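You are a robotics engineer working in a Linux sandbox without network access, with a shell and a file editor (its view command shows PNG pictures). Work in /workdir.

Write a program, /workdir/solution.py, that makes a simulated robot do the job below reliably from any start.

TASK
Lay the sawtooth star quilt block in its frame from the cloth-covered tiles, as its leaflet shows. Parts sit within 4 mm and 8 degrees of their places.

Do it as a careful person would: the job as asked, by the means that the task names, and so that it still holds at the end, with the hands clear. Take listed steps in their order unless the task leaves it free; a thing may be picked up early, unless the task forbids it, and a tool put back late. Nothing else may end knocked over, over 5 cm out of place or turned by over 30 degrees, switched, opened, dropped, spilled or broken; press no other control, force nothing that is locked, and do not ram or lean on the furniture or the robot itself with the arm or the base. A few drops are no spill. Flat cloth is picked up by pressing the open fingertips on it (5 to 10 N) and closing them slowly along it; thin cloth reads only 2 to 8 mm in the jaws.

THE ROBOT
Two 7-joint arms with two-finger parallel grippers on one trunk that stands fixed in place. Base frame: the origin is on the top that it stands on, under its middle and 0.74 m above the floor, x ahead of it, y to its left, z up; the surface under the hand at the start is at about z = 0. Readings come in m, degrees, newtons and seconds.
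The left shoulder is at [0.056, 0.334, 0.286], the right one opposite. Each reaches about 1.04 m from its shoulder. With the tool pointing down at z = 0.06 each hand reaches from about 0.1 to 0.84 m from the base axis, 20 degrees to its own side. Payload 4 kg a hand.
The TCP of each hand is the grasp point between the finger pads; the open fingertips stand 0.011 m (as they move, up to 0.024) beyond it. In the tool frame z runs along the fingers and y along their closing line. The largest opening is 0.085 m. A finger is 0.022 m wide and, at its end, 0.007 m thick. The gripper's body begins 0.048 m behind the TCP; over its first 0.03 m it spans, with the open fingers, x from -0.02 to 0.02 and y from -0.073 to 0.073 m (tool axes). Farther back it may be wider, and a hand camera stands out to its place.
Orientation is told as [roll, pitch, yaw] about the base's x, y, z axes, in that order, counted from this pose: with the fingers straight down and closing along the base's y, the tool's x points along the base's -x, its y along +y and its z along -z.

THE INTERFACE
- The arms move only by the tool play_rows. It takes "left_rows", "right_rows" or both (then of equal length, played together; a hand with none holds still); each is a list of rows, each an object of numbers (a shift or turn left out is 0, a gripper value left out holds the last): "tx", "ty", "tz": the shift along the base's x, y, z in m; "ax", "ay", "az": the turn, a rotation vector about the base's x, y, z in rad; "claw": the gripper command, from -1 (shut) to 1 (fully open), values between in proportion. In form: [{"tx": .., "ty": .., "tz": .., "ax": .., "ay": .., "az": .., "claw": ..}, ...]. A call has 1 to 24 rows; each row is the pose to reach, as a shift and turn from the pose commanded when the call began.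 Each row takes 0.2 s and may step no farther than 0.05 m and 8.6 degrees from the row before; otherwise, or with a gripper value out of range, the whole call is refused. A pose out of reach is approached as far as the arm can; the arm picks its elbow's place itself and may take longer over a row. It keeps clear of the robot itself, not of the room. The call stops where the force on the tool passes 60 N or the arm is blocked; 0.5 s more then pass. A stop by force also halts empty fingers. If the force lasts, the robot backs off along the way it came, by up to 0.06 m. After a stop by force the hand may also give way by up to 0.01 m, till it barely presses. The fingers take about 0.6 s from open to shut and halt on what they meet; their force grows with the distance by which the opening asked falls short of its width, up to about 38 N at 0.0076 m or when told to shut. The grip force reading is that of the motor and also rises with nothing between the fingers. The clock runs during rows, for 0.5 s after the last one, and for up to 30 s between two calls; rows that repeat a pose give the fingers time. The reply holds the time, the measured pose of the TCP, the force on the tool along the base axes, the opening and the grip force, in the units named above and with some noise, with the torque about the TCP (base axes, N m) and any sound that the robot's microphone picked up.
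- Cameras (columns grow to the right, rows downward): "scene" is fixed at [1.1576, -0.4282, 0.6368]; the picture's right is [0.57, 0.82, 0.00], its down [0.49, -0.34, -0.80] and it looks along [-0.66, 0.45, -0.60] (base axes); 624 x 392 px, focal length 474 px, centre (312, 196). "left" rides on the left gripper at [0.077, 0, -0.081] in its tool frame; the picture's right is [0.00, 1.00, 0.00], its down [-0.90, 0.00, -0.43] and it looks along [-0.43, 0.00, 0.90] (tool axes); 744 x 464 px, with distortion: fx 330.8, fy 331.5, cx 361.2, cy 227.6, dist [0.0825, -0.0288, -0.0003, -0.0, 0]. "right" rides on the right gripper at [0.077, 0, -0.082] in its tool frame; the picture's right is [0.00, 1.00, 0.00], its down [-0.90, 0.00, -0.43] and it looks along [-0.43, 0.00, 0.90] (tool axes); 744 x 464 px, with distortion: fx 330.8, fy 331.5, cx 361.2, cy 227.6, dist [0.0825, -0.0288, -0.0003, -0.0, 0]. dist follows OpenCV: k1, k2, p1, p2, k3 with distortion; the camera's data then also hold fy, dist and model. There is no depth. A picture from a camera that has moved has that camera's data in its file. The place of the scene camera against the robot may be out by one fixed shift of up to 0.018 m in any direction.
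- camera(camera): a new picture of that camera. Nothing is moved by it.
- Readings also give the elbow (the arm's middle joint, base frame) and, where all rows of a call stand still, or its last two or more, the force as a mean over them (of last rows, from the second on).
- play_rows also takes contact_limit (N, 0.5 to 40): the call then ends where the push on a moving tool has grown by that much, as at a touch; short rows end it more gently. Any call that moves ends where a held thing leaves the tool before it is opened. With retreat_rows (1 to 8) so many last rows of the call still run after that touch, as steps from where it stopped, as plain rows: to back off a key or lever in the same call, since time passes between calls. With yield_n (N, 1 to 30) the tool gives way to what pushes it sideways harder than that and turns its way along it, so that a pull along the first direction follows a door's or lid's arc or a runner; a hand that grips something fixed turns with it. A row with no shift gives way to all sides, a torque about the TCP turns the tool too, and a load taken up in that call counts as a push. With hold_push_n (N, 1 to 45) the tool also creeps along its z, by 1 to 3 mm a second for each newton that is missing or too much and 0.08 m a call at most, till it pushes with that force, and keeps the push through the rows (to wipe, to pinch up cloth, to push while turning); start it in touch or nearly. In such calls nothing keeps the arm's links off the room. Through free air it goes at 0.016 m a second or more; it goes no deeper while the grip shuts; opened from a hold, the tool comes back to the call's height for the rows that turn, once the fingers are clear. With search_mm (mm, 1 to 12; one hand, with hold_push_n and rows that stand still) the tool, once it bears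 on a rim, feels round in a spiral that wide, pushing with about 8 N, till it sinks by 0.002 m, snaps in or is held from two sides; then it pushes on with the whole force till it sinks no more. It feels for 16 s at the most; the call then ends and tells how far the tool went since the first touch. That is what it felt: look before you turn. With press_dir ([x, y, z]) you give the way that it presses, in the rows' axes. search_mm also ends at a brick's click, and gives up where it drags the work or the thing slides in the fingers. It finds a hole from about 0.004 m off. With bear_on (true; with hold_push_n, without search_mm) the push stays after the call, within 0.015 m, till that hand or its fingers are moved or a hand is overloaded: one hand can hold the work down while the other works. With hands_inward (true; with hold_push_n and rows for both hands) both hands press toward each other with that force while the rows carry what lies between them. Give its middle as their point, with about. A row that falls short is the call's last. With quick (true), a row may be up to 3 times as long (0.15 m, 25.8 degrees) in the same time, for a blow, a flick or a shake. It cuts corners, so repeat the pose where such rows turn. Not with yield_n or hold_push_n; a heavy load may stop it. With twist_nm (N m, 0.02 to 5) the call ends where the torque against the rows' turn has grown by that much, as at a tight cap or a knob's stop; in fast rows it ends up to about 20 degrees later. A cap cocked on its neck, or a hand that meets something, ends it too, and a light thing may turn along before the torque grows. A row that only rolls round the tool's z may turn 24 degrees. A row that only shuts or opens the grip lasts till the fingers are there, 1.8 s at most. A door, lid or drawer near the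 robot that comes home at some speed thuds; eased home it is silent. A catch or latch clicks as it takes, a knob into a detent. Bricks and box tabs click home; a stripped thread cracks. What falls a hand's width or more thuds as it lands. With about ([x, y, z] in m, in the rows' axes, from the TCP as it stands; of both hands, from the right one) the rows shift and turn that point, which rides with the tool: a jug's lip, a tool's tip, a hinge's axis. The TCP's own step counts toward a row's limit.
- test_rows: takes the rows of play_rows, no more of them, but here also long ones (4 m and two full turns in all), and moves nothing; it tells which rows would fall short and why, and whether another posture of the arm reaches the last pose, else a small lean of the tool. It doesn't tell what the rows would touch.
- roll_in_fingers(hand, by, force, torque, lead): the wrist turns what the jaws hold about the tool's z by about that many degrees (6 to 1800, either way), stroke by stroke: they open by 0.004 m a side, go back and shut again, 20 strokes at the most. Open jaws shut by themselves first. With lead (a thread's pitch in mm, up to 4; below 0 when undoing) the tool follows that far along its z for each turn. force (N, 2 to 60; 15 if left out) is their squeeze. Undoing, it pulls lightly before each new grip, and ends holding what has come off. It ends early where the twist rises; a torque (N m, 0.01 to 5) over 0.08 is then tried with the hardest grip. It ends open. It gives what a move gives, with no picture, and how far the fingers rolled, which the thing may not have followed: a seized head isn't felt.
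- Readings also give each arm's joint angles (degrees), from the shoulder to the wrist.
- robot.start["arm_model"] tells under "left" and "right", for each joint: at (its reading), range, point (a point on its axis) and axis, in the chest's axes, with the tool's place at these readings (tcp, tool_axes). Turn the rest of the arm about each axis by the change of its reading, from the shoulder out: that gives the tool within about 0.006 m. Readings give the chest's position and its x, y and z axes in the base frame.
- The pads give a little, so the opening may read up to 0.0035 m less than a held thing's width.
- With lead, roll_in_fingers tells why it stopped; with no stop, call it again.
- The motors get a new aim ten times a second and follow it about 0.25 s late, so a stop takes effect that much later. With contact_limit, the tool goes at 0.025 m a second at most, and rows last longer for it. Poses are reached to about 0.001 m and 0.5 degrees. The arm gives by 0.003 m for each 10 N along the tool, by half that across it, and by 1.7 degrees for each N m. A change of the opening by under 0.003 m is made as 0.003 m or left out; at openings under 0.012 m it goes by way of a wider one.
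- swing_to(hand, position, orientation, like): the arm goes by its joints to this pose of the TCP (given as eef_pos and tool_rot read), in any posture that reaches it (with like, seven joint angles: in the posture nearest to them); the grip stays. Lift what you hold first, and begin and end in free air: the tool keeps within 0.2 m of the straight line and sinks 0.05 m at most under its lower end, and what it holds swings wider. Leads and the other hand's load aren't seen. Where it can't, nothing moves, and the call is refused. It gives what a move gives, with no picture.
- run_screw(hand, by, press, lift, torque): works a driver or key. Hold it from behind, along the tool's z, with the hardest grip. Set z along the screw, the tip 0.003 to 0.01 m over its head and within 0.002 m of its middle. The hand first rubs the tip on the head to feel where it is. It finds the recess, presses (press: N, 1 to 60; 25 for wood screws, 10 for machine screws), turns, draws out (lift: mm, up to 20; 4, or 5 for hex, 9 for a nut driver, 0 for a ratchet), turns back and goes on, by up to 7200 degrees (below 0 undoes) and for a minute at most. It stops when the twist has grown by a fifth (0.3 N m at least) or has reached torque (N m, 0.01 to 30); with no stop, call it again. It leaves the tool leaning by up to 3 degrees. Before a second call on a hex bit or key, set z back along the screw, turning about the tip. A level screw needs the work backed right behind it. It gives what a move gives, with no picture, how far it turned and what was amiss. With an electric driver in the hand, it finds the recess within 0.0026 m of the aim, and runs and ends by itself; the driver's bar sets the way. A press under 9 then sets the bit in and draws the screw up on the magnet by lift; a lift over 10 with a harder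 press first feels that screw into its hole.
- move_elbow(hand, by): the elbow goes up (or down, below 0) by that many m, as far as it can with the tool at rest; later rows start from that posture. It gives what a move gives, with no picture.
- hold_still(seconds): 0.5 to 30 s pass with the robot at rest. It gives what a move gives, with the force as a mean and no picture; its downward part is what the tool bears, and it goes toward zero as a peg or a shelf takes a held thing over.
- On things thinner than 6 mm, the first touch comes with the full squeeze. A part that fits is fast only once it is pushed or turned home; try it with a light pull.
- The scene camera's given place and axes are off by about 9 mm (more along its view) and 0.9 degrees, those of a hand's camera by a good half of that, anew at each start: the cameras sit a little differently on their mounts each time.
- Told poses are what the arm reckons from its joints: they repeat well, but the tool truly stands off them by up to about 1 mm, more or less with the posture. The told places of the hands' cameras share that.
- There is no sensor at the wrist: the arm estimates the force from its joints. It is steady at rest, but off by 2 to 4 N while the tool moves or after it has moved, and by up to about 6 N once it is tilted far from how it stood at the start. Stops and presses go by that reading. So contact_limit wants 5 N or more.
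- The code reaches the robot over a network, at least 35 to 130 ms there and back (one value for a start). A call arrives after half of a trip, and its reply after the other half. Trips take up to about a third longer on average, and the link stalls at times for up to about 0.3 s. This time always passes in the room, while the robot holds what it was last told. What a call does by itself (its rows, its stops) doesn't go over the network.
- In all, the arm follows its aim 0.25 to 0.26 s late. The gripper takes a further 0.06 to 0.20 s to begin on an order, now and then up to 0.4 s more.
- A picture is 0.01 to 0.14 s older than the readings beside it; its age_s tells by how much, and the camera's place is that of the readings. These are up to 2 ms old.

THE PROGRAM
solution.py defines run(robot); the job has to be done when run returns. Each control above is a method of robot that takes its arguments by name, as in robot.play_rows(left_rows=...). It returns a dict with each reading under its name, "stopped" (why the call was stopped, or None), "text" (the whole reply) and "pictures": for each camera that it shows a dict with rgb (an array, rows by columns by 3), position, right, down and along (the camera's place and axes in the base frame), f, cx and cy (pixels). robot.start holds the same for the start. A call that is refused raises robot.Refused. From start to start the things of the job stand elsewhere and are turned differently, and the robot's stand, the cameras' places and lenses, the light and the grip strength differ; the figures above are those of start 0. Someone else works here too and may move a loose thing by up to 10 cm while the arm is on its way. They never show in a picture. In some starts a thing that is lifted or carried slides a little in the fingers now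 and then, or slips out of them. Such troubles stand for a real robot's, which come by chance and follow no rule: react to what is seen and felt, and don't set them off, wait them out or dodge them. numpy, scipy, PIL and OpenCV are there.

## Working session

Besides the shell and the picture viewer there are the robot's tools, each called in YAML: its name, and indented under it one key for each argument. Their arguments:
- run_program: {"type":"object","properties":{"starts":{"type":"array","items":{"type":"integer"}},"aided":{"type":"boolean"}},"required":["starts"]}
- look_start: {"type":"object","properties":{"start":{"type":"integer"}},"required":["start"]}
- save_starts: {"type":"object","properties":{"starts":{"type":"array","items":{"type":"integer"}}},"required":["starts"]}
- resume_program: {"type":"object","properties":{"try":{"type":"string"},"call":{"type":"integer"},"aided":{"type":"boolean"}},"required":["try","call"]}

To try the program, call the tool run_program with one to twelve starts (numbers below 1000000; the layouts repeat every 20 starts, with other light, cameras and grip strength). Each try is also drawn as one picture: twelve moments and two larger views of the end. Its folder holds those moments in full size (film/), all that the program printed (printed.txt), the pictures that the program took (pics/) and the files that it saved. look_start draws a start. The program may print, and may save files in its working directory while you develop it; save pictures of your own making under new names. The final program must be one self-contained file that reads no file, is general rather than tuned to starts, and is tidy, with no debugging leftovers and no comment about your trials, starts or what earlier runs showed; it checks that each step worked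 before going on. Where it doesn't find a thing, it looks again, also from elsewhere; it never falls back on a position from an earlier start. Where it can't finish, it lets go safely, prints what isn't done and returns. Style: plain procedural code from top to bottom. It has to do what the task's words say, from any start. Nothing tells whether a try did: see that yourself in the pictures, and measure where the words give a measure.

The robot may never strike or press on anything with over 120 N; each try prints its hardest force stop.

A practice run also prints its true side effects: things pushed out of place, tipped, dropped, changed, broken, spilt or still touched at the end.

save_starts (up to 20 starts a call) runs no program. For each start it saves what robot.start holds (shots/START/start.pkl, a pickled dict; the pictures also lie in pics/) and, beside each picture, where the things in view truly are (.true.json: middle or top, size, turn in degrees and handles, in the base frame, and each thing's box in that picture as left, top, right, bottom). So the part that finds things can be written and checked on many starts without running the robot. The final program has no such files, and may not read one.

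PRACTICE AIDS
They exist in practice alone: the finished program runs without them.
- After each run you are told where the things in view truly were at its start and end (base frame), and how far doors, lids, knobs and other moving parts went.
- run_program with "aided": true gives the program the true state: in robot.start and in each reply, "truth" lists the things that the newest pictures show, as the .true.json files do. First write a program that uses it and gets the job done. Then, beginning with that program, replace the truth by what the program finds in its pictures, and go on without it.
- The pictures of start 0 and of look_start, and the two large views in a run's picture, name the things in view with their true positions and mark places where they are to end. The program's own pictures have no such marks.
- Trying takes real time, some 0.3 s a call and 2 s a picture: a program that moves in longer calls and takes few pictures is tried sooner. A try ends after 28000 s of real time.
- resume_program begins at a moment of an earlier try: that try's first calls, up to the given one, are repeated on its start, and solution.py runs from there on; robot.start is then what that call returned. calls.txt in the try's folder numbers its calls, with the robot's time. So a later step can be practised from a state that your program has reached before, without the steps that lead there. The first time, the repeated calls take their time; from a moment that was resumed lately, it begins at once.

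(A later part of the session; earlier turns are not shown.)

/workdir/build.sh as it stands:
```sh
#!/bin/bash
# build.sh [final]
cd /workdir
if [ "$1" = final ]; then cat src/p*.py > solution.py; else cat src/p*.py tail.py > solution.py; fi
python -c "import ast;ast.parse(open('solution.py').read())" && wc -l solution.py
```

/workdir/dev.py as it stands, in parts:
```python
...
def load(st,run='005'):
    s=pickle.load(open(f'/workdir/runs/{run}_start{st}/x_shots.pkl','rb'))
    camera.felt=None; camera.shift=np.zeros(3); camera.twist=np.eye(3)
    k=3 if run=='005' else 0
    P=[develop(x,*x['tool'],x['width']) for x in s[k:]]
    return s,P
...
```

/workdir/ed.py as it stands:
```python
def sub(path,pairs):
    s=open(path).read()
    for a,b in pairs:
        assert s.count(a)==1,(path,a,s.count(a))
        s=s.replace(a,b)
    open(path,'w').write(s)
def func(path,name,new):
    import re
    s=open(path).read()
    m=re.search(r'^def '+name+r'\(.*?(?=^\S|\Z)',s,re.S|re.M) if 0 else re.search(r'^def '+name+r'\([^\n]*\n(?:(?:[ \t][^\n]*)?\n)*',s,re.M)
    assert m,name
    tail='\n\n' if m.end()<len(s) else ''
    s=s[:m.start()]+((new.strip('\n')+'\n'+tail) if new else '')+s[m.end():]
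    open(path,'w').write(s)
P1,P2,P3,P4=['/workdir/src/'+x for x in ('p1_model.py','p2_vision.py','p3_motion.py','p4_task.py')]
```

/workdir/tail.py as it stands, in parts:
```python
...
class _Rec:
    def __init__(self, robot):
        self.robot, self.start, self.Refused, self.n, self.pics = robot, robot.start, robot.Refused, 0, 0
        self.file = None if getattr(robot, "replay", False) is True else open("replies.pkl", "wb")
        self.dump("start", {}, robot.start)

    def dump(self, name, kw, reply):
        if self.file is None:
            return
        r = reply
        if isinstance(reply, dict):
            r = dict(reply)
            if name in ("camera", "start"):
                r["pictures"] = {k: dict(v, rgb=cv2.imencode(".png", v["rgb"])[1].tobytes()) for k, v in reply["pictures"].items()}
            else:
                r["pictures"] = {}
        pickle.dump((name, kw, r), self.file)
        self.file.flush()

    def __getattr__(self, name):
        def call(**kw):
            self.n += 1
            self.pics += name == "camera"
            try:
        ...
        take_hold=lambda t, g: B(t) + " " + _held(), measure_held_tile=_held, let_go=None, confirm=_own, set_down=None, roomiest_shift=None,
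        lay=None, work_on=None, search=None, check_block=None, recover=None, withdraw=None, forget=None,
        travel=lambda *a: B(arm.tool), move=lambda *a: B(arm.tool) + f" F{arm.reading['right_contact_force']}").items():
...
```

```bash
cd /workdir && sed -n 1,360p src/p4_task.py
```

```text
# ---------------------------------------------------------------- looking about

# Tool positions, yaws, leans and bearings from which the table is searched.
SURVEY = [(0.42, -0.05, 0, 0, 0), (0.3, -0.12, 0, 0, 0), (0.22, -0.06, 0, 15, 180), (0.21, 0.08, 30, 20, 170),
          (0.36, 0.06, -30, 0, 0), (0.58, -0.08, 0, 0, 0), (0.68, 0.04, 0, 15, 25), (0.8, -0.1, 0, 30, 15),
          (0.82, 0.05, 20, 40, 25)]
WIDER_SURVEY = [(0.85, -0.22, 0, 35, 5), (0.62, -0.24, 0, 0, 0), (0.4, -0.26, 30, 0, 0), (0.26, -0.16, 90, 0, 0),
                (0.22, 0.12, 80, 20, 130), (0.42, 0.08, 20, 10, 70), (0.6, 0.08, 40, 15, 50), (0.78, 0.12, 30, 40, 35)]


def survey(stations):
    return [look() for x, y, *direction in stations if travel(tool_pose([x, y, 0.2], pointing(*direction)), OPEN)]


def look_at(target, distance, count):
    """Pictures of a point from so many different directions."""
    pictures, around = [], obstacles(target)
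    sight = unit(np.array([-0.33, 0, 1]))
    poses = [tool_pose(target - R @ (CAMERA_PLACE + sight * distance), R)
             for R in (pointing(yaw, lean) for yaw in range(0, 360, 20) for lean in (-25, -10, 5, 20, 35, 50))]
    poses = [pose for pose in poses if joint_room(pose) > 8 and clearance(pose, OPEN, around) > 0.02]
    for _ in range(count + 4):
        fresh = [pose for pose in poses if all(unit(target - p.p) @ pose.R @ sight < 0.9 for p in pictures)]
        if len(pictures) == count or not fresh:
            break
        pose = min(fresh, key=lambda pose: effort(arm.tool, pose) + 2 * tilt(pose.R @ DOWN))
        poses = [other for other in poses if other is not pose]
        if travel(pose, OPEN):
            pictures.append(look())
    return pictures


def effort(start, goal):
    return np.abs(joint_angles(goal) - joint_angles(start))[[0, 3, 4, 5, 6]].sum()


def find_and_calibrate():
    """Finds the frame and corrects the camera on it; returns the pictures taken."""
    for x, y in ((0.53, 0.03), (0.36, 0.03), (0.68, 0.0), (0.53, -0.12)):
        if not travel(tool_pose([x, y, 0.21], pointing(90)), OPEN):
            continue
        camera.felt, camera.shift, camera.twist = None, np.zeros(3), np.eye(3)
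        pictures = [look()]
        frame = find_frame(pictures[0], np.array([x, y, 0]), 0.18)
        if frame is None:
            continue
        for dx, dy, z, *direction in ((0.02, -0.03, 0.15, 135), (-0.03, 0.01, 0.14, 50), (0.03, -0.05, 0.16, 10, 25),
                                      (-0.01, 0.01, 0.14, -35), (-0.03, -0.04, 0.15, -90, 15, 135)):
            if travel(tool_pose(frame.p * [1, 1, 0] + [dx, dy, z], pointing(*direction))):
                pictures.append(look())
        if calibrate(frame, pictures):
            room.frame = frame
            return pictures
    raise Setback("the frame was not found")


def get_bearings():
    """Finds the frame, the table, the board, the leaflet and the tiles."""
    pictures = find_and_calibrate()
    for stations in (SURVEY, WIDER_SURVEY):
        pictures += survey(stations)
        # Views of the frame from afar tell the camera's roll from the frame's own turn.
        fit(room.frame, pictures, [], slack_of(3, 0.01, 0.01, 1), (4, 3, 2, 2), slack_of(3, 3, 0.5, 0.5))
        board = find_board(pictures, room.frame)
        leaflet = find_leaflet(pictures, board)
        if min(board.quality, leaflet.quality) > 0.5:
            room.table, room.board, room.leaflet = find_table(pictures), board, leaflet
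            add_missing_tiles(pictures)
            return
    raise Setback("the board or the leaflet was not found")


def missing(kind):
    return COUNT[kind] - sum(tile.kind == kind for tile in room.tiles)


def remember(tile):
    tile.inspected = False
    room.tiles.append(tile)


def add_missing_tiles(pictures):
    """Looks for the tiles whose places aren't known: first in the open slots, then everywhere."""
    for slot in open_slots():
        tile, others = compose(room.frame, slot.snug), bodies_besides()
        if missing(slot.kind) and not any(same_place(tile, other) for other in room.tiles):
            views = views_of(tile, pictures, others)
            if views and agreement(tile, views[0], others)[0] > 0.35:
                rate(tile, views, others, slack_of(1.5, 1, 2, 3))
                if tile.quality > 0.62:
                    remember(tile)
    for kind in ("yellow", "red", "blue", "cream"):
        for tile in find_tiles(kind, missing(kind), pictures, bodies_besides()) if missing(kind) else []:
            remember(tile)


def forget(tile):
    room.tiles = [other for other in room.tiles if other is not tile]


def forget_absent_tiles(picture):
    """Forgets the loose tiles that the picture shows to be gone; the laid ones may only be covered."""
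    for tile in loose_tiles():
        if np.linalg.norm(tile.p - picture.p) < 0.35:
            colours, in_view = agreement(tile, picture, bodies_besides(tile) + held_tile())
            if in_view > 0.7 and colours < 0.1:
                forget(tile)


def look_again(target):
    """Brings what is known of the tiles around a point up to date."""
    pictures = look_at(np.r_[target[:2], 0.015], 0.24, 2)
    for picture in pictures:
        if gap(target, room.frame.p) < 0.12:
            measure_frame(picture)
        forget_absent_tiles(picture)
    add_missing_tiles(pictures)


def inspect(tile):
    """Takes a close look from several sides at a tile whose pose is in doubt."""
    pictures = look_at(placed(tile, PLATE * UP), 0.19, 3)
    forget(tile)
    known = len(room.tiles)
    add_missing_tiles(pictures)
    for found in room.tiles[known:]:
        found.inspected = True


def in_frame(tile):
    return np.abs(corners_of(relative(room.frame, tile))[:, :2]).max(axis=1).min() < FRAME_INNER + 1 * MM


def measure_frame(picture):
    """Corrects the frame's pose, and with it that of the tiles in it. Tells whether it was seen."""
    others = room.tiles + held_tile()
    frame = shifted(room.frame, 0)
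    if fit(frame, [picture], others, slack_of(2, 0.3, 0.01, 1), (6, 4, 2, 2)) < 0.5:
        frame = find_frame(picture, room.frame.p, 0.12)
        if frame is None or fit(frame, [picture], held_tile(), slack_of(5, 0.3, 0.01, 3), (12, 8, 5, 3, 2)) < 0.5:
            return False
        frame.R = nearest_twin("frame", frame.R, room.frame.R)
    frame.p[2], frame.R = BOARD_TOP, levelled(frame.R)
    for tile in filter(in_frame, room.tiles):
        moved = compose(frame, relative(room.frame, tile))
        tile.p, tile.R = moved.p, moved.R
    room.frame = frame
    return True


def sits_in(tile, slot):
    if tile.kind != slot.kind:
        return False
    own = relative(room.frame, tile)
    return (np.linalg.norm(own.p - slot.p) < 3 * MM and tilt(own.R) < 4
            and angle(nearest_twin(tile.kind, own.R, slot.R).T @ slot.R) < 5.5)


def open_slots():
    return [slot for slot in SLOTS if not any(sits_in(tile, slot) for tile in room.tiles)]


def loose_tiles():
    return [tile for tile in room.tiles if not any(sits_in(tile, slot) for slot in SLOTS)]


# ---------------------------------------------------------------- choosing a grasp

GAPE = 21 * MM          # the opening with which the fingers go round a knob or a plate
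STAND_OFF = 0.05        # from a grasp back to where its picture is taken
CARRY_HEIGHT = 0.056    # of a carried tile's lowest corner


def make_grasp(tip, R, part, cost):
    """A tool pose in a tile's axes, from the place of the shut fingertips."""
    grasp = tool_pose(tip - R[:, 2] * finger_reach(2 * KNOB_RADIUS), R)
    grasp.part, grasp.cost = part, cost
    return grasp


def knob_grasps(leans):
    """Grasps of the knob, leaning about the line along which the fingers close.

    The fingertips go beyond the knob's axis, the farther the safer, and may stay higher above the plate.
    """
    for lean in leans:
        from_side = abs(lean) > 50
        for beyond, higher in product((3, 4.5, 6), (0, 3)) if from_side else [(min(abs(lean) / 7, 6), 0)]:
            tip = np.array([np.sign(lean) * beyond, 0, 11.5 + 11 * np.sin(np.radians(abs(lean))) + higher]) * MM
            cost = 0.6 * abs(lean) + 5 * higher + from_side * 18 * (6 - beyond)
            for yaw in range(0, 360, 10):
                yield make_grasp(turn(UP, yaw) @ tip, pointing(yaw, lean), "knob", cost)


def plate_grasps(tile):
    """Grasps of the plate by its faces, beside the knob, for a tile that lies on its side."""
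    cells = ground_grid([0, 0], [0.04, 0.04], 1.5 * MM, PLATE / 2).reshape(-1, 3)
    cells = cells[(cells @ PLANES[tile.kind][0][:, :3].T + PLANES[tile.kind][0][:, 3]).max(axis=1) < 0]
    for heading in range(0, 360, 10):
        z = turn(UP, heading) @ EX
        if (tile.R @ z)[2] > -0.47:
            continue
        for y in (UP, -UP):
            R = np.c_[np.cross(y, z), y, z]
            own = (cells - PLATE / 2 * UP) @ R
            first = own[:, 2].min()
            for across, deep in ((a * MM, d * MM) for a in (-20, -14, -7, 0, 7, 14, 20) for d in (7, 11, 15, 19, 23)):
                area = np.sum((np.abs(own[:, 0] - across) < 10.5 * MM) & (own[:, 2] < first + deep)) * 1.5 ** 2
                if area > 45 and np.hypot(max(abs(across) - 11 * MM, 0), min(first + deep, 0)) > KNOB_RADIUS + 1.5 * MM:
                    yield make_grasp(PLATE / 2 * UP + R @ [across, 0, first + deep], R, "plate", 4000 / area)


def backed_off(pose, distance=STAND_OFF):
    return shifted(pose, -distance * pose.R[:, 2])


def lifted(pose, held, height=CARRY_HEIGHT):
    """The pose, raised or lowered till the held tile's lowest corner is at this height."""
    return shifted(pose, UP * (height - corners_of(compose(pose, held))[:, 2].min()))


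def around_tile(tile, part):
    """The obstacles for a grasp of this part of a tile, with the rest of the tile among them."""
    around, cloud = obstacles(tile.p, tile), CLOUD[tile.kind]
    rest = cloud[:-len(KNOB_CLOUD)] if part == "knob" else KNOB_CLOUD
    around.cloud = np.r_[around.cloud, placed(tile, rest)]
    return around


def pose_cost(pose, held, around, width):
    """The cost of taking up or setting down a tile in this tool pose; infinite where it can't be done."""
    joints = joint_room(pose)
    if joints > 2:
        joints = min(joints, joint_room(backed_off(pose)), joint_room(lifted(pose, held)))
    if joints <= 2:
        return np.inf
    free = clearance(pose, width, around)
    if free < 1 * MM:
        return np.inf
    return 250 / joints + 100 * MM / min(free, 6 * MM) + 0.4 * tilt(pose.R @ DOWN)


def note_failure(tile, pose):
    room.failed.append(tool_pose(tile.p, pose.R))


def failures_at(tile):
    """The tool rotations in which a grasp has failed where the tile lies."""
    return [failure.R for failure in room.failed if gap(failure.p, tile.p) < 0.012]


def forget_failures(tile):
    room.failed = [failure for failure in room.failed if gap(failure.p, tile.p) >= 0.012]


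def possible_grasps(tile, grasps):
    """Those of the grasps that fit the tile where it lies, each with its cost, the cheapest first."""
    around = {part: around_tile(tile, part) for part in ("knob", "plate")}
    found, failed = [], failures_at(tile)
    for grasp in grasps:
        pose = compose(tile, grasp)
        if tilt(pose.R @ DOWN) > 62 or any(angle(pose.R.T @ R) < 14 for R in failed):
            continue
        grasp.held = relative(grasp, make_body(tile.kind, np.zeros(3), np.eye(3)))
        grasp.cost += pose_cost(pose, grasp.held, around[grasp.part], GAPE) + 0.03 * effort(arm.tool, pose)
        grasp.cost += 200 * max(0, 0.25 - gap(backed_off(pose, 0.2).p, room.post.p))
        if grasp.cost < np.inf:
            found.append(grasp)
    return sorted(found, key=lambda grasp: grasp.cost)


def holding(target, held):
    """The tool pose that puts the held tile at the target."""
    R = target.R @ held.R.T
    return tool_pose(target.p - R @ held.p, R)


def plan_laying(tile, slots):
    """The best grasp with which the tile goes straight into one of the slots, and that slot's pose."""
    if tilt(tile.R) > 50 or not slots:
        return None
    around, best, least = obstacles(room.frame.p, tile), None, np.inf
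    targets = [(slot, turn(UP, a)) for slot in slots for a in range(0, 360, PERIOD[tile.kind])]
    for grasp in possible_grasps(tile, knob_grasps((0, -10, 10, -20, 20, -30, 30, 40))):
        if grasp.cost + 25 > least:
            break
        for slot, twist in targets:
            pose = compose(room.frame, compose(make_body("tool", slot.p, slot.R @ twist), grasp))
            cost = grasp.cost + pose_cost(pose, grasp.held, around, 18 * MM) + 0.03 * effort(compose(tile, grasp), pose)
            if cost < least:
                best, least = (grasp, slot), cost
    return best


def free_spots(tile):
    """Level places on the table or the board with room around them, the handiest first."""
    spots = []
    for p in ground_grid([0.55, -0.06], [0.3, 0.18], 0.06, 0).reshape(-1, 3):
        levels = [ground_height(p + np.r_[offset, 0]) for offset in circle(0.055, 8)]
        crowded = any(gap(p, other.p) < 0.1 for other in room.tiles if other is not tile)
        if min(levels) == max(levels) and not crowded and gap(p, room.frame.p) > 0.18 and on_table(p - 0.06 * EY):
            spots.append(p + levels[0] * UP)
    return sorted(spots, key=lambda p: gap(p, [0.5, -0.18]))


def plan_setting_down(held, spots, tile=None):
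    """The cost and the tool pose for setting a held tile down so that it ends as upright as may be."""
    axis = held.R[:, 2]
    best, least = None, np.inf
    for spot in spots[:14]:
        around = obstacles(spot, tile)
        for lean in sorted({min(tilt(DOWN @ held.R), limit) for limit in (0, 45, 52, 58)}, reverse=True):
            posture = turn(unit(np.cross(DOWN @ axis, UP)), lean) @ DOWN
            slant = tilt(posture @ held.R)
            base = 100 * gap(spot, [0.5, -0.18]) + (slant if slant < 38 else 150 if lean == 0 else np.inf)
            for yaw in range(0, 360, 20) if base < least else ():
                R = turn(UP, yaw) @ posture
                pose = lifted(tool_pose(spot - R @ held.p, R), held, spot[2])
                cost = base + pose_cost(pose, held, around, GAPE) + 0.05 * effort(arm.tool, pose)
                if cost < least:
                    best, least = pose, cost
        if best is not None and least < 100 * gap(spot, [0.5, -0.18]) + 110:
            break
    return least, best


def plan_restaging(tile):
    """The best grasp with which to take the tile to a free spot and leave it more upright there."""
    leans = (0, 15, 30, 45, 55) if tilt(tile.R) < 50 else (30, 45, 60, 75, 90)
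    grasps = list(knob_grasps(sorted({sign * lean for lean in leans for sign in (-1, 1)})))
    grasps = possible_grasps(tile, grasps + (list(plate_grasps(tile)) if tilt(tile.R) > 50 else []))
    spots, best, least, tried = free_spots(tile), None, np.inf, set()
    for grasp in grasps:
        style = (grasp.part, *np.round(grasp.held.R[:, 2] * 10), round(corners_of(grasp.held)[:, 2].max() / 0.01))
        if grasp.cost + 40 > least or len(tried) == 12:
            break
        if style not in tried:
            tried.add(style)
            cost = grasp.cost + plan_setting_down(grasp.held, spots, tile)[0]
            if cost < least:
                best, least = grasp, cost
    return best


# ---------------------------------------------------------------- taking up and setting down

def take_hold(tile, grasp):
    """Looks at the tile from close by and grips it. Returns False where the plan has to be made anew."""
    planned = compose(tile, grasp)
    raised = lifted(planned, grasp.held)
    way_out = any(routes(raised, easy_pose(raised), 2 * KNOB_RADIUS, grasp.held))
    if not (way_out and travel(backed_off(planned), GAPE, then=[planned, raised])):
        note_failure(tile, planned)
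        return False
    picture = look()
    if in_frame(tile):
        measure_frame(picture)
    refit(tile, picture, bodies_besides(tile))
```

```bash
cd /workdir && sed -n 361,700p src/p4_task.py
```

```text
    if tile.quality < 0.5:
        note_failure(tile, planned)
        forget(tile)
        look_again(tile.p)
        return False
    forget_absent_tiles(picture)
    goal = compose(tile, grasp)
    if gap(goal.p, planned.p) > 6 * MM or clearance(goal, GAPE, around_tile(tile, grasp.part)) < 0:
        note_failure(tile, planned)
        return False

    move(backed_off(goal, 0.03), goal, touch=8)
    if np.linalg.norm(arm.tool.p - goal.p) > 2.5 * MM:
        note_failure(tile, goal)
        forget(tile)
        raise Setback("the fingers met something on the way to the tile")
    set_fingers(0)
    thickness = 2 * KNOB_RADIUS if grasp.part == "knob" else PLATE
    if abs(arm.width - thickness) > 2.5 * MM:
        note_failure(tile, goal)
        forget(tile)
        raise Setback("the fingers did not shut on the tile as they should")
    arm.held = relative(arm.tool, tile)
    forget(tile)
    forget_failures(tile)
    return True


def measure_held_tile(picture):
    """Corrects the held tile's pose in the hand. Tells whether it was seen clearly.

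    The pads let the tile move only in their own plane and turn about its knob. That it has slid
    or tipped in them is believed only if the picture then matches clearly better.
    """
    expected, closing = compose(picture.tool, arm.held), picture.tool.R[:, 1]
    along = expected.R[:, 2] if abs(arm.held.R[1, 2]) < 0.7 else -picture.tool.R[:, 2]
    along = unit(along - closing * (closing @ along))
    axes, pinch = np.c_[np.cross(closing, along), closing, along], placed(expected, 19 * MM * UP)
    firm = np.array([1.5 * MM, 0.6 * MM, 0.15 * MM, 0.1, 0.15, 4])
    loose = np.array([2 * MM, 0.6 * MM, 1 * MM, 0.3, 3, 4])
    best, most = None, 0
    for slack, slide, tip, spin in [(firm, 0, 0, 0), *product([loose], (0, 3, 7), (0, -12, 12), (0, -12, 12))]:
        R = turn(closing, tip) @ turn(along, spin)
        tile = make_body(expected.kind, pinch + R @ (expected.p - pinch) - slide * MM * along, R @ expected.R)
        fit(tile, [picture], [], slack, (6, 4), axes=axes)
        share = fit(tile, [picture], [], slack, (3, 2), axes=axes)
        slid, turned = abs((tile.p - expected.p) @ along), angle(tile.R @ expected.R.T)
        doubt = 0 if slack is firm else 0.1 + 15 * slid + 0.004 * turned
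        if share - doubt > most:
            best, most = tile, share - doubt
        if most > 0.78:
            break
    if most > 0.4:
        arm.held = relative(picture.tool, best)
    return most > 0.4


def let_go(width):
    """Opens the fingers, backs away, and returns the tile where it was left."""
    tile, arm.held = held_tile()[0], None
    set_fingers(width)
    move(backed_off(arm.tool, 5 * MM), backed_off(arm.tool, 0.02), backed_off(arm.tool))
    return tile


def confirm(tile, picture):
    """Notes where a tile lies that has just been left."""
    tile = laid_flat(tile) if tilt(tile.R) < 40 else tile
    refit(tile, picture, bodies_besides())
    if tile.quality > 0.6:
        remember(tile)
    else:
        look_again(tile.p)


def put_down_here():
    """Lowers the held tile till it touches what lies below, and leaves it there."""
    move(lifted(arm.tool, arm.held, -1 * MM), touch=6)
    let_go(GAPE)


def set_down():
    """Sets the held tile down on a free spot."""
    spots = free_spots(None)
    for _ in range(6):
        pose = plan_setting_down(arm.held, spots)[1]
        if pose is None:
            break
        spot = min(spots, key=lambda p: gap(p, compose(pose, arm.held).p))
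        spots = [p for p in spots if p is not spot]
        if not travel(lifted(pose, arm.held), then=[pose]):
            continue
        picture = look()
        measure_held_tile(picture)
        ground = spot + np.c_[np.r_[circle(0.02), circle(0.04)], np.zeros(32)]
        seen = labels_at(labels_without(picture, held_tile()), project(picture, ground))
        if np.sum(np.isin(seen, [RED, BLUE, YELLOW, WOOD, BROWN])) > 2:
            continue
        move(lifted(pose, arm.held, spot[2] - 1 * MM), touch=6)
        confirm(let_go(GAPE + 4 * MM), look())
        return
    put_down_here()
    look_again(arm.tool.p)


def room_in(slot):
    """The pose near the slot at which a tile has most room to go down, and its gaps to the tiles in the frame."""
    def outline(body):
        return placed(body, SOLIDS[body.kind][0][:len(OUTLINE[body.kind])])[:, :2]

    shifts = ground_grid([0, 0], [3 * MM, 3 * MM], 0.2 * MM, 0).reshape(-1, 3)
    own = outline(slot) + shifts[:, None, :2]
    tiles, gaps = list(filter(in_frame, room.tiles)), [FRAME_INNER - np.abs(own).max(axis=(1, 2))]
    for tile in tiles:
        other = outline(relative(room.frame, tile))
        sides = np.r_[own[0] - np.roll(own[0], 1, axis=0), other - np.roll(other, 1, axis=0)]
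        axes = unit(sides[:, ::-1] * [1, -1]).T
        gaps.append(np.maximum((own @ axes).min(axis=1) - (other @ axes).max(axis=0),
                               (other @ axes).min(axis=0) - (own @ axes).max(axis=1)).max(axis=1))
    best = np.argmax(np.minimum(np.min(gaps, axis=0), 2.2 * MM) - 0.1 * np.linalg.norm(shifts, axis=1))
    return shifted(slot, shifts[best]), list(zip(np.array(gaps)[1:, best], tiles))


def offset_from(tile, target):
    """How far the tile's corners are at most from where they would be at this pose in the frame."""
    own = relative(room.frame, tile)
    own.R = nearest_twin(own.kind, own.R, target.R)
    return np.linalg.norm(corners_of(own) - corners_of(target), axis=1).max()


def crowding_tile(slots):
    """The laid tile, with its own slot, that most needs a nudge to make room in these slots."""
    close = [tile for slot in slots for space, tile in room_in(slot)[1] if space < (1.4 if slot.misses else 0.7) * MM]
    found = [(offset_from(tile, home.snug), tile, home)
             for tile in close for home in SLOTS if home.nudges < 2 and sits_in(tile, home)]
    offset, *worst = max(found, key=lambda entry: entry[0], default=[0])
    return worst if offset > 1.1 * MM else None


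def slot_pose(target, height, like):
    """The tool pose that holds the tile this high over a pose in the frame, turned most like the given one."""
    goal = compose(room.frame, shifted(target, height * UP))
    goal.R = nearest_twin(goal.kind, goal.R, like.R @ arm.held.R)
    return holding(goal, arm.held)


def seat(target, like):
    """Slides the held tile, just over the frame's floor, to its pose there and leaves it."""
    move(slot_pose(target, 1.5 * MM, like), slot_pose(target, -0.5 * MM, like), touch=7)
    tile = let_go(18 * MM)
    picture = look()
    measure_frame(picture)
    confirm(tile, picture)


def lay(slot):
    """Lays the held tile in its slot; where it won't go in, it is set down beside the frame."""
    around = obstacles(room.frame.p)
    poses = [holding(compose(room.frame, make_body(slot.kind, slot.p, slot.R @ turn(UP, a))), arm.held)
             for a in range(0, 360, PERIOD[slot.kind])]
    poses.sort(key=lambda pose: pose_cost(pose, arm.held, around, 18 * MM) + 0.03 * effort(arm.tool, pose))
    pose = next((pose for pose in poses if travel(lifted(pose, arm.held), then=[pose])), None)
    for _ in range(0 if pose is None else 3):
        picture = look()
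        if not (measure_held_tile(picture) and measure_frame(picture)):
            break
        before, pose = pose, slot_pose(slot, 0, pose)
        if clearance(pose, 18 * MM, obstacles(room.frame.p)) < 0:
            break
        if gap(pose.p, before.p) < 0.015:
            entry = room_in(slot)[0]
            move(slot_pose(entry, 0.032, pose), slot_pose(entry, 1.5 * MM, pose), touch=7)
            height = arm.tool.p[2] - pose.p[2]
            if height < 5 * MM:
                seat(entry if slot.kind == "yellow" else slot.snug, pose)
                return
            move(lifted(arm.tool, arm.held))
            slot.misses += 1
            if height > 2 * PLATE:
                break
        if not travel(lifted(pose, arm.held), then=[pose]):
            break
    room.disturbed = True
    set_down()


def nudge(tile, slot):
    """Shifts a laid tile to its snug pose without taking it out."""
    slot.nudges += 1
    grasps = possible_grasps(tile, knob_grasps((0, -10, 10)))
    if grasps and take_hold(tile, grasps[0]):
        seat(slot.snug, arm.tool)


# ---------------------------------------------------------------- the job

def take_one(tiles, slots):
    """Lays one of the tiles in one of the slots, or else takes it to a free spot; one in doubt is inspected first."""
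    for tile in sorted(tiles, key=lambda tile: (len(failures_at(tile)) // 6, -tile.p[2] * in_frame(tile),
                                                gap(tile.p, arm.tool.p))):
        if not tile.inspected and (tile.quality < 0.7 or tilt(tile.R) > 40):
            inspect(tile)
            return
        grasp, slot = plan_laying(tile, slots) or (plan_restaging(tile), None)
        if grasp is not None:
            if take_hold(tile, grasp):
                move(*(shifted(arm.command, rise * MM * UP) for rise in (4, 14)), lifted(arm.command, arm.held))
                if slot is None:
                    set_down()
                else:
                    lay(slot)
            return
    for tile in tiles:
        forget_failures(tile)
        tile.inspected, tile.quality = False, 0
    raise Setback(f"no {tiles[0].kind} tile can be taken")


def work_on(slots):
    """Takes one step toward filling these slots: looks for a tile, makes room for it, or takes it."""
    tiles = [tile for tile in loose_tiles() if tile.kind == slots[0].kind]
    crowding = crowding_tile(slots)
    if not tiles:
        search(slots[0].kind)
    elif crowding:
        nudge(*crowding)
    else:
        take_one(tiles, slots)


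def search(kind):
    """Looks over the whole table until a loose tile of this kind turns up."""
    for stations in (SURVEY, WIDER_SURVEY):
        pictures = survey(stations)
        for picture in pictures:
            forget_absent_tiles(picture)
        add_missing_tiles(pictures)
        if any(tile.kind == kind for tile in loose_tiles()) or not missing(kind):
            return
    raise Setback(f"a {kind} tile is nowhere to be seen")


def measure_block():
    """Measures the frame and all tiles in it anew."""
    pictures = look_at(room.frame.p, 0.235, 2)
    if not any(measure_frame(picture) for picture in pictures):
        raise Setback("the frame is not to be seen")
    for tile in list(filter(in_frame, room.tiles)):
        others = bodies_besides(tile)
        views = views_of(tile, pictures, others)
        if views:
            rate(tile, views, others, slack_of(1, 1, 2, 3))
            if tile.quality < 0.45:
                forget(tile)
    add_missing_tiles(pictures)
    room.disturbed = False


def recover():
    """Frees the hand after a setback and looks at the place where it happened."""
    place = arm.tool.p + 0.025 * arm.tool.R[:, 2]
    if arm.held is not None and arm.width > 4 * MM:
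        move(shifted(arm.tool, UP * max(lifted(arm.tool, arm.held).p[2] - arm.tool.p[2], 0)))
        set_down()
        return
    arm.held = None
    room.disturbed |= gap(place, room.frame.p) < 0.2
    if arm.width < GAPE - 3 * MM:
        set_fingers(GAPE)
    if place[2] < CARRY_HEIGHT:
        move(backed_off(arm.tool))
    travel(easy_pose(arm.command))
    look_again(place)


def withdraw():
    """Lets go of what the hand may still hold and takes the hand clear."""
    try:
        if arm.held is not None:
            put_down_here()
        if not travel(tool_pose([0.42, -0.2, 0.22], pointing(20)), OPEN):
            move(backed_off(arm.tool, 0.08))
    except Setback as setback:
        print("The hand could not be taken clear:", setback)


def begin(robot):
    """Takes the first readings, with nothing known of the room."""
    note(robot.start)
    arm.robot, arm.command, arm.held = robot, arm.tool, None
    vars(room).update(table=None, board=None, leaflet=None, frame=None, tiles=[], failed=[], disturbed=False)
    for slot in SLOTS:
        slot.nudges, slot.misses = 0, 0


def run(robot):
    begin(robot)
    done, troubled, setbacks = False, False, 0
    for _ in range(120):
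        try:
            slots, strays = open_slots(), list(filter(in_frame, loose_tiles()))
            if room.leaflet is None:
                park_left_arm()
                get_bearings()
            elif troubled:
                recover()
            elif strays:
                room.disturbed = True
                take_one(strays, [])
            elif slots and not room.disturbed:
                work_on([slot for slot in slots if slot.kind == slots[0].kind])
            else:
                measure_block()
                done = not open_slots()
            troubled = False
        except (Setback, ValueError, cv2.error) as setback:
            print("Setback:", setback)
            troubled, setbacks = True, setbacks + 1
        if done or setbacks > 20:
            break

    withdraw()
    if not done:
        unlaid = ", ".join(slot.kind for slot in open_slots())
        print(f"Not done. Tiles not in place: {unlaid}." if unlaid else "Not done: the block could not be checked.")
```

```bash
cd /workdir && sed -i 's/lay=None, work_on=None,/lay=None, work_on=None, take_one=None,/' tail.py && ./build.sh && cat rp.py && cat t40.py && cat t44.py && cat t9.py && ls runs | tail -70 && df -h /workdir | tail -1
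```

```text
1895 solution.py
"""replay helpers: recs(run) -> list of (name, kw, reply); pictures(run) -> {pic number: developed picture} with the run's calibration"""
import pickle, re, glob, cv2, numpy as np
exec(open('/workdir/dev.py').read())
def recs(run):
    out=[]
    with open(f'/workdir/runs/{run}/replies.pkl','rb') as f:
        while True:
            try: out.append(pickle.load(f))
            except Exception: break
    return out
def raw_of(r):
    raw=dict(r['pictures']['right']); raw['rgb']=cv2.imdecode(np.frombuffer(raw['rgb'],np.uint8),cv2.IMREAD_UNCHANGED); return raw
def setup(run):
    log=open(f'/workdir/runs/{run}/log.txt').read()
    m=re.search(r'cam (\[.*?\]) (\[.*?\])',log)
    camera.shift=np.array(eval(m.group(1))); camera.twist=turn(eval(m.group(2)),1); camera.felt=None
    return log
def pictures(run,wanted):
    setup(run); out={}; k=0
    for name,kw,r in recs(run):
        if not isinstance(r,dict): continue
        if 'right_eef_pos' in r and name!='test_rows': note(r)
        if name=='camera':
            k+=1
            if k in wanted or k==1:
                out[k]=develop(raw_of(r),arm.tool.p,arm.tool.R,arm.width); out[k].reading=arm.reading
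    return out
def held_from(line):
    m=re.search(r'held p(\[.*?\]) r(\[.*?\]) world (\w+)',line)
    return make_body(m.group(3),np.array(eval(m.group(1)))/1000,turn(eval(m.group(2)),1))
def cases(run,names):
    out=[]
    with open(f'/workdir/runs/{run}/cases.pkl','rb') as f:
        while True:
            try: c=pickle.load(f)
            except Exception: break
            if c['name'] in names: out.append(c)
    return out
_cache={}
def raws(run):
    if run not in _cache:
        _cache.clear(); out={}; k=0
        for name,kw,r in recs(run):
            if not isinstance(r,dict): continue
            if 'right_eef_pos' in r and name!='test_rows': last=r
            if name=='camera': k+=1; out[k]=(r,last)
        _cache[run]=out
    return _cache[run]
def pic(run,k):
    r,last=raws(run)[k]; note(last); p=develop(raw_of(r),arm.tool.p,arm.tool.R,arm.width); p.number=k; p.truth=r.get('truth'); return p
def restore(c):
    import copy
    c=copy.deepcopy(c)
    vars(camera).update(c['camera']); vars(room).update(c['room']); arm.held=c['held']; arm.tool=c['tool']
    return c['args']
# colour agreement and edge share per kind and run, at take_hold and confirm
import sys
exec(open('rp.py').read())
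for run in sys.argv[1:]:
    A={}
    for c in cases(run,['take_hold','confirm']):
        args=restore(c); tile=args[0]
        k=args[1] if c['name']=='confirm' else c['pic']+1
        if k not in raws(run): continue
        p=pic(run,k)
        if np.linalg.norm(p.p-tile.p)>0.25: continue
        others=[b for b in bodies_besides() if np.linalg.norm(b.p-tile.p)>1e-6]
        if c['name']=='confirm' and tilt(tile.R)<40: tile=laid_flat(tile)
        refit(tile,p,others)
        col,iv=agreement(tile,p,others)
        if col<0.1: continue
        A.setdefault(tile.kind,[]).append((col,tile.quality,k))
    print(run,np.round(camera.felt,2),' '.join(f"{kd} col {np.min(v,0)[0]:.2f}/{np.mean(v,0)[0]:.2f} q {np.min(v,0)[1]:.2f}/{np.mean(v,0)[1]:.2f} @{min(v,key=lambda x:x[1])[2]};" for kd,v in sorted(A.items())),flush=True)
# bearings + finder on the first pictures of dev runs
import sys
exec(open('rp.py').read())
for run in sys.argv[1:]:
    c=cases(run,['add_missing_tiles'])[0]; ks=restore(c)[0]; old=cases(run,['work_on'])[0]['room']
    P=[pic(run,k) for k in ks]; t0=time.time()
    room.table=find_table(P); room.board=find_board(P,room.frame); room.leaflet=find_leaflet(P,room.board)
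    room.tiles=[]; add_missing_tiles(P)
    d=[min(np.linalg.norm(t.p-o.p) for o in old['tiles'] if o.kind==t.kind)*1e3 for t in room.tiles]
    print(run[-8:],f"board {room.board.quality:.2f} leaflet {room.leaflet.quality:.2f}",room.leaflet.p[:2].round(3),round(yaw_of(room.leaflet.R),1),'n',len(room.tiles),len(old['tiles']),'maxd',round(max(d),1),'q',np.sort([t.quality for t in room.tiles])[:3].round(2),np.sort([t.quality for t in old['tiles']])[:3].round(2),round(time.time()-t0),flush=True)
from dev import *
import sys
names={'large square tile':'yellow','small square tile':'blue','small triangle tile':'red','large triangle tile':'cream'}
out=[]
for st in map(int,sys.argv[1].split(',')):
    s,P=load(st); c,fr,bo,le=pickle.load(open(f'v/cal{st}.pkl','rb')); camera.__dict__.update(c.__dict__)
    for p in P: aim(p)
    T={}
    for x in s:
        for t in x['truth']:
            if t['name'] in names: T[tuple(t['centre'][:2])]=t
    room.table=find_table(P); room.frame=fr; room.board=bo; B=[fr,le]; t0=time.time(); line=[]
    for kind in ('yellow','red','blue','cream'):
        F=find_tiles(kind,COUNT[kind],P,B); B+=F[:COUNT[kind]]
        for b in F:
            c=placed(b,(CORNERS[kind].min(0)+CORNERS[kind].max(0))/2)
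            t=min((t for t in T.values() if names[t['name']]==kind),key=lambda t:gap(t['centre'],c))
            e=(c-t['centre'])*1e3; dy=(np.degrees(np.arctan2(b.R[1,0],b.R[0,0]))-t['yaw']+PERIOD[kind]/2)%PERIOD[kind]-PERIOD[kind]/2
            bad=np.linalg.norm(e)>2 or abs(tilt(b.R)-t['tilt'])>3 or (t['tilt']==0 and abs(dy)>2) or b.quality<.65
            if np.linalg.norm(e)>40 and kind=='red' and b.quality>.75: continue
            if bad: print('  ',kind,b.p,'q',round(b.quality,2),'tilt',round(tilt(b.R)),t['tilt'],'e',e.round(1),round(dy,1),len(b.views)); out+=[draw(v,[b],3,box=(b.p,300)) for v in (b.views*2)[:2]]
            else: line.append([np.linalg.norm(e),abs(tilt(b.R)-t['tilt']),b.quality])
        if len(F)!=COUNT[kind]: print('  COUNT',kind,len(F))
    print(st,round(time.time()-t0,1),len(line),np.mean(line,0),np.max(line,0))
    pickle.dump([make_body(b.kind,b.p,b.R) for b in B],open(f'v/bodies{st}.pkl','wb'))
if out: mont(out[:36],'v/a.png',6)
002_start0
003_start0
004_start0
005_start0
005_start11
005_start12
005_start18
005_start2
005_start4
006_start1
006_start3
007_start1
007_start3
008_start0
008_start2
008_start5
008_start6
008_start7
008_start8
009_start0
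009_start10
009_start11
009_start12
009_start14
009_start18
010_start101
010_start102
010_start103
010_start104
010_start109
010_start113
010_start115
010_start116
010_start117
010_start119
011_start200
011_start201
011_start202
011_start203
011_start204
011_start205
011_start206
011_start207
011_start208
011_start210
011_start211
011_start212
012_start209
012_start213
012_start214
012_start215
012_start216
012_start217
012_start218
012_start219
012_start220
012_start222
012_start232
012_start238
/dev/vda        252G  2.7G   79G   4% /
```

```bash
cd /workdir && (timeout 550 python t40.py 010_start101 010_start103 010_start104 010_start109 010_start113 011_start201 011_start202 011_start203 011_start204 011_start206 011_start208 011_start210 012_start209 012_start213 012_start214 012_start215 012_start216 012_start219 012_start232 > v/o40.txt 2>&1 &) ; timeout 550 python t44.py 010_start101 010_start103 011_start201 011_start202 011_start203 011_start204 011_start206 011_start208 011_start210 012_start209 012_start213 012_start214 012_start215 012_start216 012_start219 012_start232; cat v/o40.txt
```

```text
start101 board 0.81 leaflet 0.85 [0.541 0.209] 0.0 n 17 17 maxd 0.0 q [0.78 0.82 0.83] [0.78 0.82 0.83] 6
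start103 board 0.80 leaflet 0.91 [0.571 0.209] -0.7 n 17 17 maxd 0.0 q [0.82 0.83 0.84] [0.81 0.83 0.84] 16
start201 board 0.80 leaflet 0.84 [0.541 0.206] -0.1 n 17 17 maxd 0.0 q [0.73 0.77 0.78] [0.72 0.77 0.78] 7
start202 board 0.79 leaflet 0.90 [0.54  0.208] 0.0 n 17 17 maxd 0.0 q [0.67 0.75 0.76] [0.67 0.75 0.76] 46
start203 board 0.81 leaflet 0.91 [0.571 0.209] -0.8 n 17 17 maxd 0.1 q [0.73 0.74 0.82] [0.73 0.74 0.82] 5
start204 board 0.79 leaflet 0.83 [0.54  0.208] -0.1 n 17 17 maxd 0.0 q [0.74 0.78 0.81] [0.74 0.78 0.81] 6
start206 board 0.80 leaflet 0.85 [0.541 0.207] 0.1 n 17 17 maxd 0.0 q [0.75 0.78 0.78] [0.7  0.75 0.78] 6
start208 board 0.80 leaflet 0.88 [0.575 0.207] -0.5 n 17 17 maxd 0.0 q [0.75 0.75 0.78] [0.75 0.75 0.78] 6
start210 board 0.78 leaflet 0.88 [0.551 0.211] -0.3 n 17 17 maxd 0.0 q [0.68 0.7  0.71] [0.68 0.7  0.71] 52
start209 board 0.80 leaflet 0.88 [0.54  0.208] -0.1 n 17 17 maxd 0.1 q [0.85 0.86 0.87] [0.85 0.86 0.87] 5
start213 board 0.80 leaflet 0.91 [0.579 0.209] -0.1 n 17 17 maxd 0.0 q [0.92 0.93 0.93] [0.92 0.93 0.93] 6
start214 board 0.75 leaflet 0.81 [0.491 0.208] -0.1 n 17 17 maxd 0.3 q [0.72 0.73 0.77] [0.72 0.73 0.77] 8
start215 board 0.79 leaflet 0.90 [0.529 0.205] 1.4 n 17 17 maxd 0.1 q [0.86 0.9  0.91] [0.86 0.9  0.91] 5
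start216 board 0.72 leaflet 0.84 [0.541 0.207] -0.1 n 17 17 maxd 0.0 q [0.82 0.82 0.83] [0.82 0.82 0.83] 6
start219 board 0.72 leaflet 0.77 [0.54  0.208] -0.1 n 17 17 maxd 0.2 q [0.83 0.83 0.84] [0.83 0.84 0.84] 5
start232 board 0.77 leaflet 0.85 [0.54  0.209] 0.1 n 17 17 maxd 0.1 q [0.75 0.81 0.84] [0.75 0.81 0.84] 8
010_start101 [ 0.   -0.09  5.15] blue col 0.64/0.76 q 0.91/0.96 @25; cream col 0.85/0.90 q 0.93/0.96 @34; red col 0.64/0.87 q 0.77/0.94 @69; yellow col 0.94/0.94 q 0.99/0.99 @72;
010_start103 [ 0.03 -0.09  5.09] blue col 0.68/0.76 q 0.92/0.97 @16; cream col 0.87/0.92 q 0.95/0.98 @28; red col 0.73/0.86 q 0.87/0.95 @55; yellow col 0.95/0.95 q 0.92/0.95 @64;
010_start104 [ 0.01 -0.12  5.13] blue col 0.73/0.77 q 0.91/0.95 @25; cream col 0.86/0.92 q 0.86/0.95 @33; red col 0.75/0.88 q 0.79/0.93 @49; yellow col 0.92/0.93 q 0.88/0.94 @78;
010_start109 [-0.   -0.05  5.15] blue col 0.73/0.79 q 0.96/0.98 @18; cream col 0.74/0.87 q 0.88/0.95 @28; red col 0.71/0.85 q 0.91/0.97 @55; yellow col 0.91/0.92 q 0.89/0.93 @69;
010_start113 [ 0.04 -0.11  5.12] blue col 0.63/0.73 q 0.76/0.92 @30; cream col 0.82/0.91 q 0.83/0.91 @41; red col 0.73/0.87 q 0.79/0.90 @69; yellow col 0.92/0.93 q 0.73/0.76 @72;
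011_start201 [-0.04 -0.08  5.22] blue col 0.67/0.77 q 0.83/0.94 @22; cream col 0.76/0.89 q 0.87/0.95 @28; red col 0.66/0.88 q 0.83/0.93 @46; yellow col 0.91/0.92 q 0.90/0.95 @72;
011_start202 [ 0.   -0.11  5.32] blue col 0.56/0.78 q 0.89/0.96 @24; cream col 0.83/0.87 q 0.83/0.94 @40; red col 0.77/0.88 q 0.75/0.92 @68; yellow col 0.93/0.94 q 0.77/0.86 @77;
011_start203 [ 0.03 -0.11  5.19] blue col 0.68/0.77 q 0.91/0.97 @16; cream col 0.83/0.90 q 0.92/0.97 @30; red col 0.62/0.87 q 0.83/0.94 @57; yellow col 0.93/0.94 q 0.94/0.95 @66;
011_start204 [ 0.05 -0.12  5.25] blue col 0.72/0.75 q 0.88/0.95 @25; cream col 0.85/0.91 q 0.85/0.95 @28; red col 0.55/0.90 q 0.74/0.93 @42; yellow col 0.92/0.92 q 0.95/0.97 @66;
011_start206 [ 0.05 -0.13  5.22] blue col 0.68/0.78 q 0.88/0.96 @22; cream col 0.84/0.89 q 0.95/0.97 @36; red col 0.75/0.89 q 0.68/0.94 @43; yellow col 0.93/0.94 q 0.99/1.00 @64;
011_start208 [ 0.05 -0.13  5.18] blue col 0.69/0.76 q 0.91/0.96 @22; cream col 0.80/0.86 q 0.86/0.95 @40; red col 0.74/0.89 q 0.86/0.95 @43; yellow col 0.91/0.92 q 0.98/0.99 @69;
011_start210 [ 0.04 -0.14  5.12] blue col 0.58/0.76 q 0.87/0.93 @19; cream col 0.86/0.91 q 0.83/0.95 @48; red col 0.67/0.87 q 0.76/0.90 @55; yellow col 0.93/0.93 q 0.73/0.73 @76;
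012_start209 [ 0.05 -0.12  5.  ] blue col 0.74/0.78 q 0.92/0.96 @19; cream col 0.87/0.90 q 0.95/0.98 @37; red col 0.79/0.88 q 0.90/0.97 @46; yellow col 0.93/0.94 q 0.95/0.97 @66;
012_start213 [ 0.03 -0.09  5.17] blue col 0.65/0.76 q 0.94/0.97 @19; cream col 0.87/0.92 q 0.91/0.97 @28; red col 0.76/0.90 q 0.83/0.94 @54; yellow col 0.93/0.94 q 0.92/0.96 @69;
012_start214 [ 0.08 -0.12  5.07] blue col 0.65/0.73 q 0.84/0.95 @19; cream col 0.83/0.90 q 0.93/0.95 @34; red col 0.74/0.89 q 0.82/0.93 @60; yellow col 0.93/0.93 q 0.89/0.95 @64;
012_start215 [ 0.   -0.12  5.12] blue col 0.70/0.79 q 0.87/0.97 @18; cream col 0.86/0.90 q 0.85/0.96 @42; red col 0.73/0.86 q 0.92/0.97 @69; yellow col 0.85/0.89 q 0.70/0.82 @72;
012_start216 [ 0.02 -0.05  5.15] blue col 0.62/0.77 q 0.89/0.97 @22; cream col 0.83/0.90 q 0.90/0.96 @40; red col 0.72/0.89 q 0.86/0.95 @61; yellow col 0.91/0.92 q 0.64/0.77 @69;
012_start219 [-0.02 -0.09  5.14] blue col 0.62/0.76 q 0.84/0.93 @18; cream col 0.85/0.91 q 0.90/0.95 @30; red col 0.78/0.87 q 0.79/0.93 @61; yellow col 0.93/0.93 q 0.70/0.81 @69;
012_start232 [ 0.   -0.12  5.15] blue col 0.69/0.77 q 0.94/0.98 @22; cream col 0.76/0.88 q 0.88/0.95 @28; red col 0.68/0.88 q 0.80/0.96 @70; yellow col 0.92/0.92 q 0.86/0.92 @75;
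```

```bash
cd /workdir && python - <<'E'
exec(open('ed.py').read())
sub('tail.py',[('''open("replies.pkl", "wb")
''','''open("replies00.pkl", "wb")
        self.chunk = 0
'''),('''        self.file.flush()

    def __getattr__''','''        self.file.flush()
        if self.file.tell() > 20e6:
            self.chunk += 1
            self.file = open(f"replies{self.chunk:02d}.pkl", "wb")

    def __getattr__''')])
sub('rp.py',[('''    with open(f'/workdir/runs/{run}/replies.pkl','rb') as f:
        while True:
            try: out.append(pickle.load(f))
            except Exception: break
''','''    for name in sorted(glob.glob(f'/workdir/runs/{run}/replies*.pkl')):
      with open(name,'rb') as f:
        while True:
            try: out.append(pickle.load(f))
            except Exception: break
''')])
E
grep -n "replies" *.py *.sh | grep -v "^solution\|^tail"; ./build.sh; cat ev.sh lg.sh; ls runs/012_start209; du -sh runs/012_start209
```

```text
replay.py:1:"""replay.py run [new]: runs the run's own program (or the present src) against its recorded replies"""
replay.py:12:        s.f=open(f'/workdir/runs/{run}/replies.pkl','rb'); s.start=s.next('start')
rp.py:6:    for name in sorted(glob.glob(f'/workdir/runs/{run}/replies*.pkl')):
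1899 solution.py
#!/bin/bash
# ev.sh run...: only the unusual events
for r in "$@"; do echo "=== $r"; ./lg.sh $r 50 9999 ${W:-175} | grep -vE '> (take_hold|lay |recover)|< (plan_laying \[|plan_restaging t|let_go|take_hold True|measure_held_tile True|confirm|withdraw|nudge|add_missing|measure_block)|! (lay|work_on|move|travel|set_down)|^\[ *[0-9.]* n *[0-9]* pic *[0-9]*\] (blue|red|cream|yellow)|END|withdraw|real sec|stop: touch|measure_block' ; done
#!/bin/bash
# lg.sh run_dir [from] [to]: compact log
grep -vE '> (travel|move|settle|forget|measure_|roomiest|let_go|confirm|plan_|crowding|seat|work_on|add_missing)|< (travel True|crowding_tile None|seat|move|settle|forget|work_on|lay |roomiest|measure_frame True|look_again|recover|set_down|inspect|search)' runs/$1/log.txt | sed -e 's/stopped in row \([0-9]*\) (right hand): the force on the tool changed by as much as was asked; the commanded pose now lies on the row.s line, as far along as the tool got/touch row \1/' -e 's/ cpu0\.[0-9]//' -e 's/  */ /g' | awk -v a=${2:-0} -v b=${3:-99999} '{t=$2; if ($1!="[") t=substr($1,2); if (t+0>=a && t+0<=b) print}' | cut -c1-${4:-200}
calls.txt
cases.pkl
film.png
log.txt
printed.txt
replies.pkl
solution.py
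36M	runs/012_start209
```

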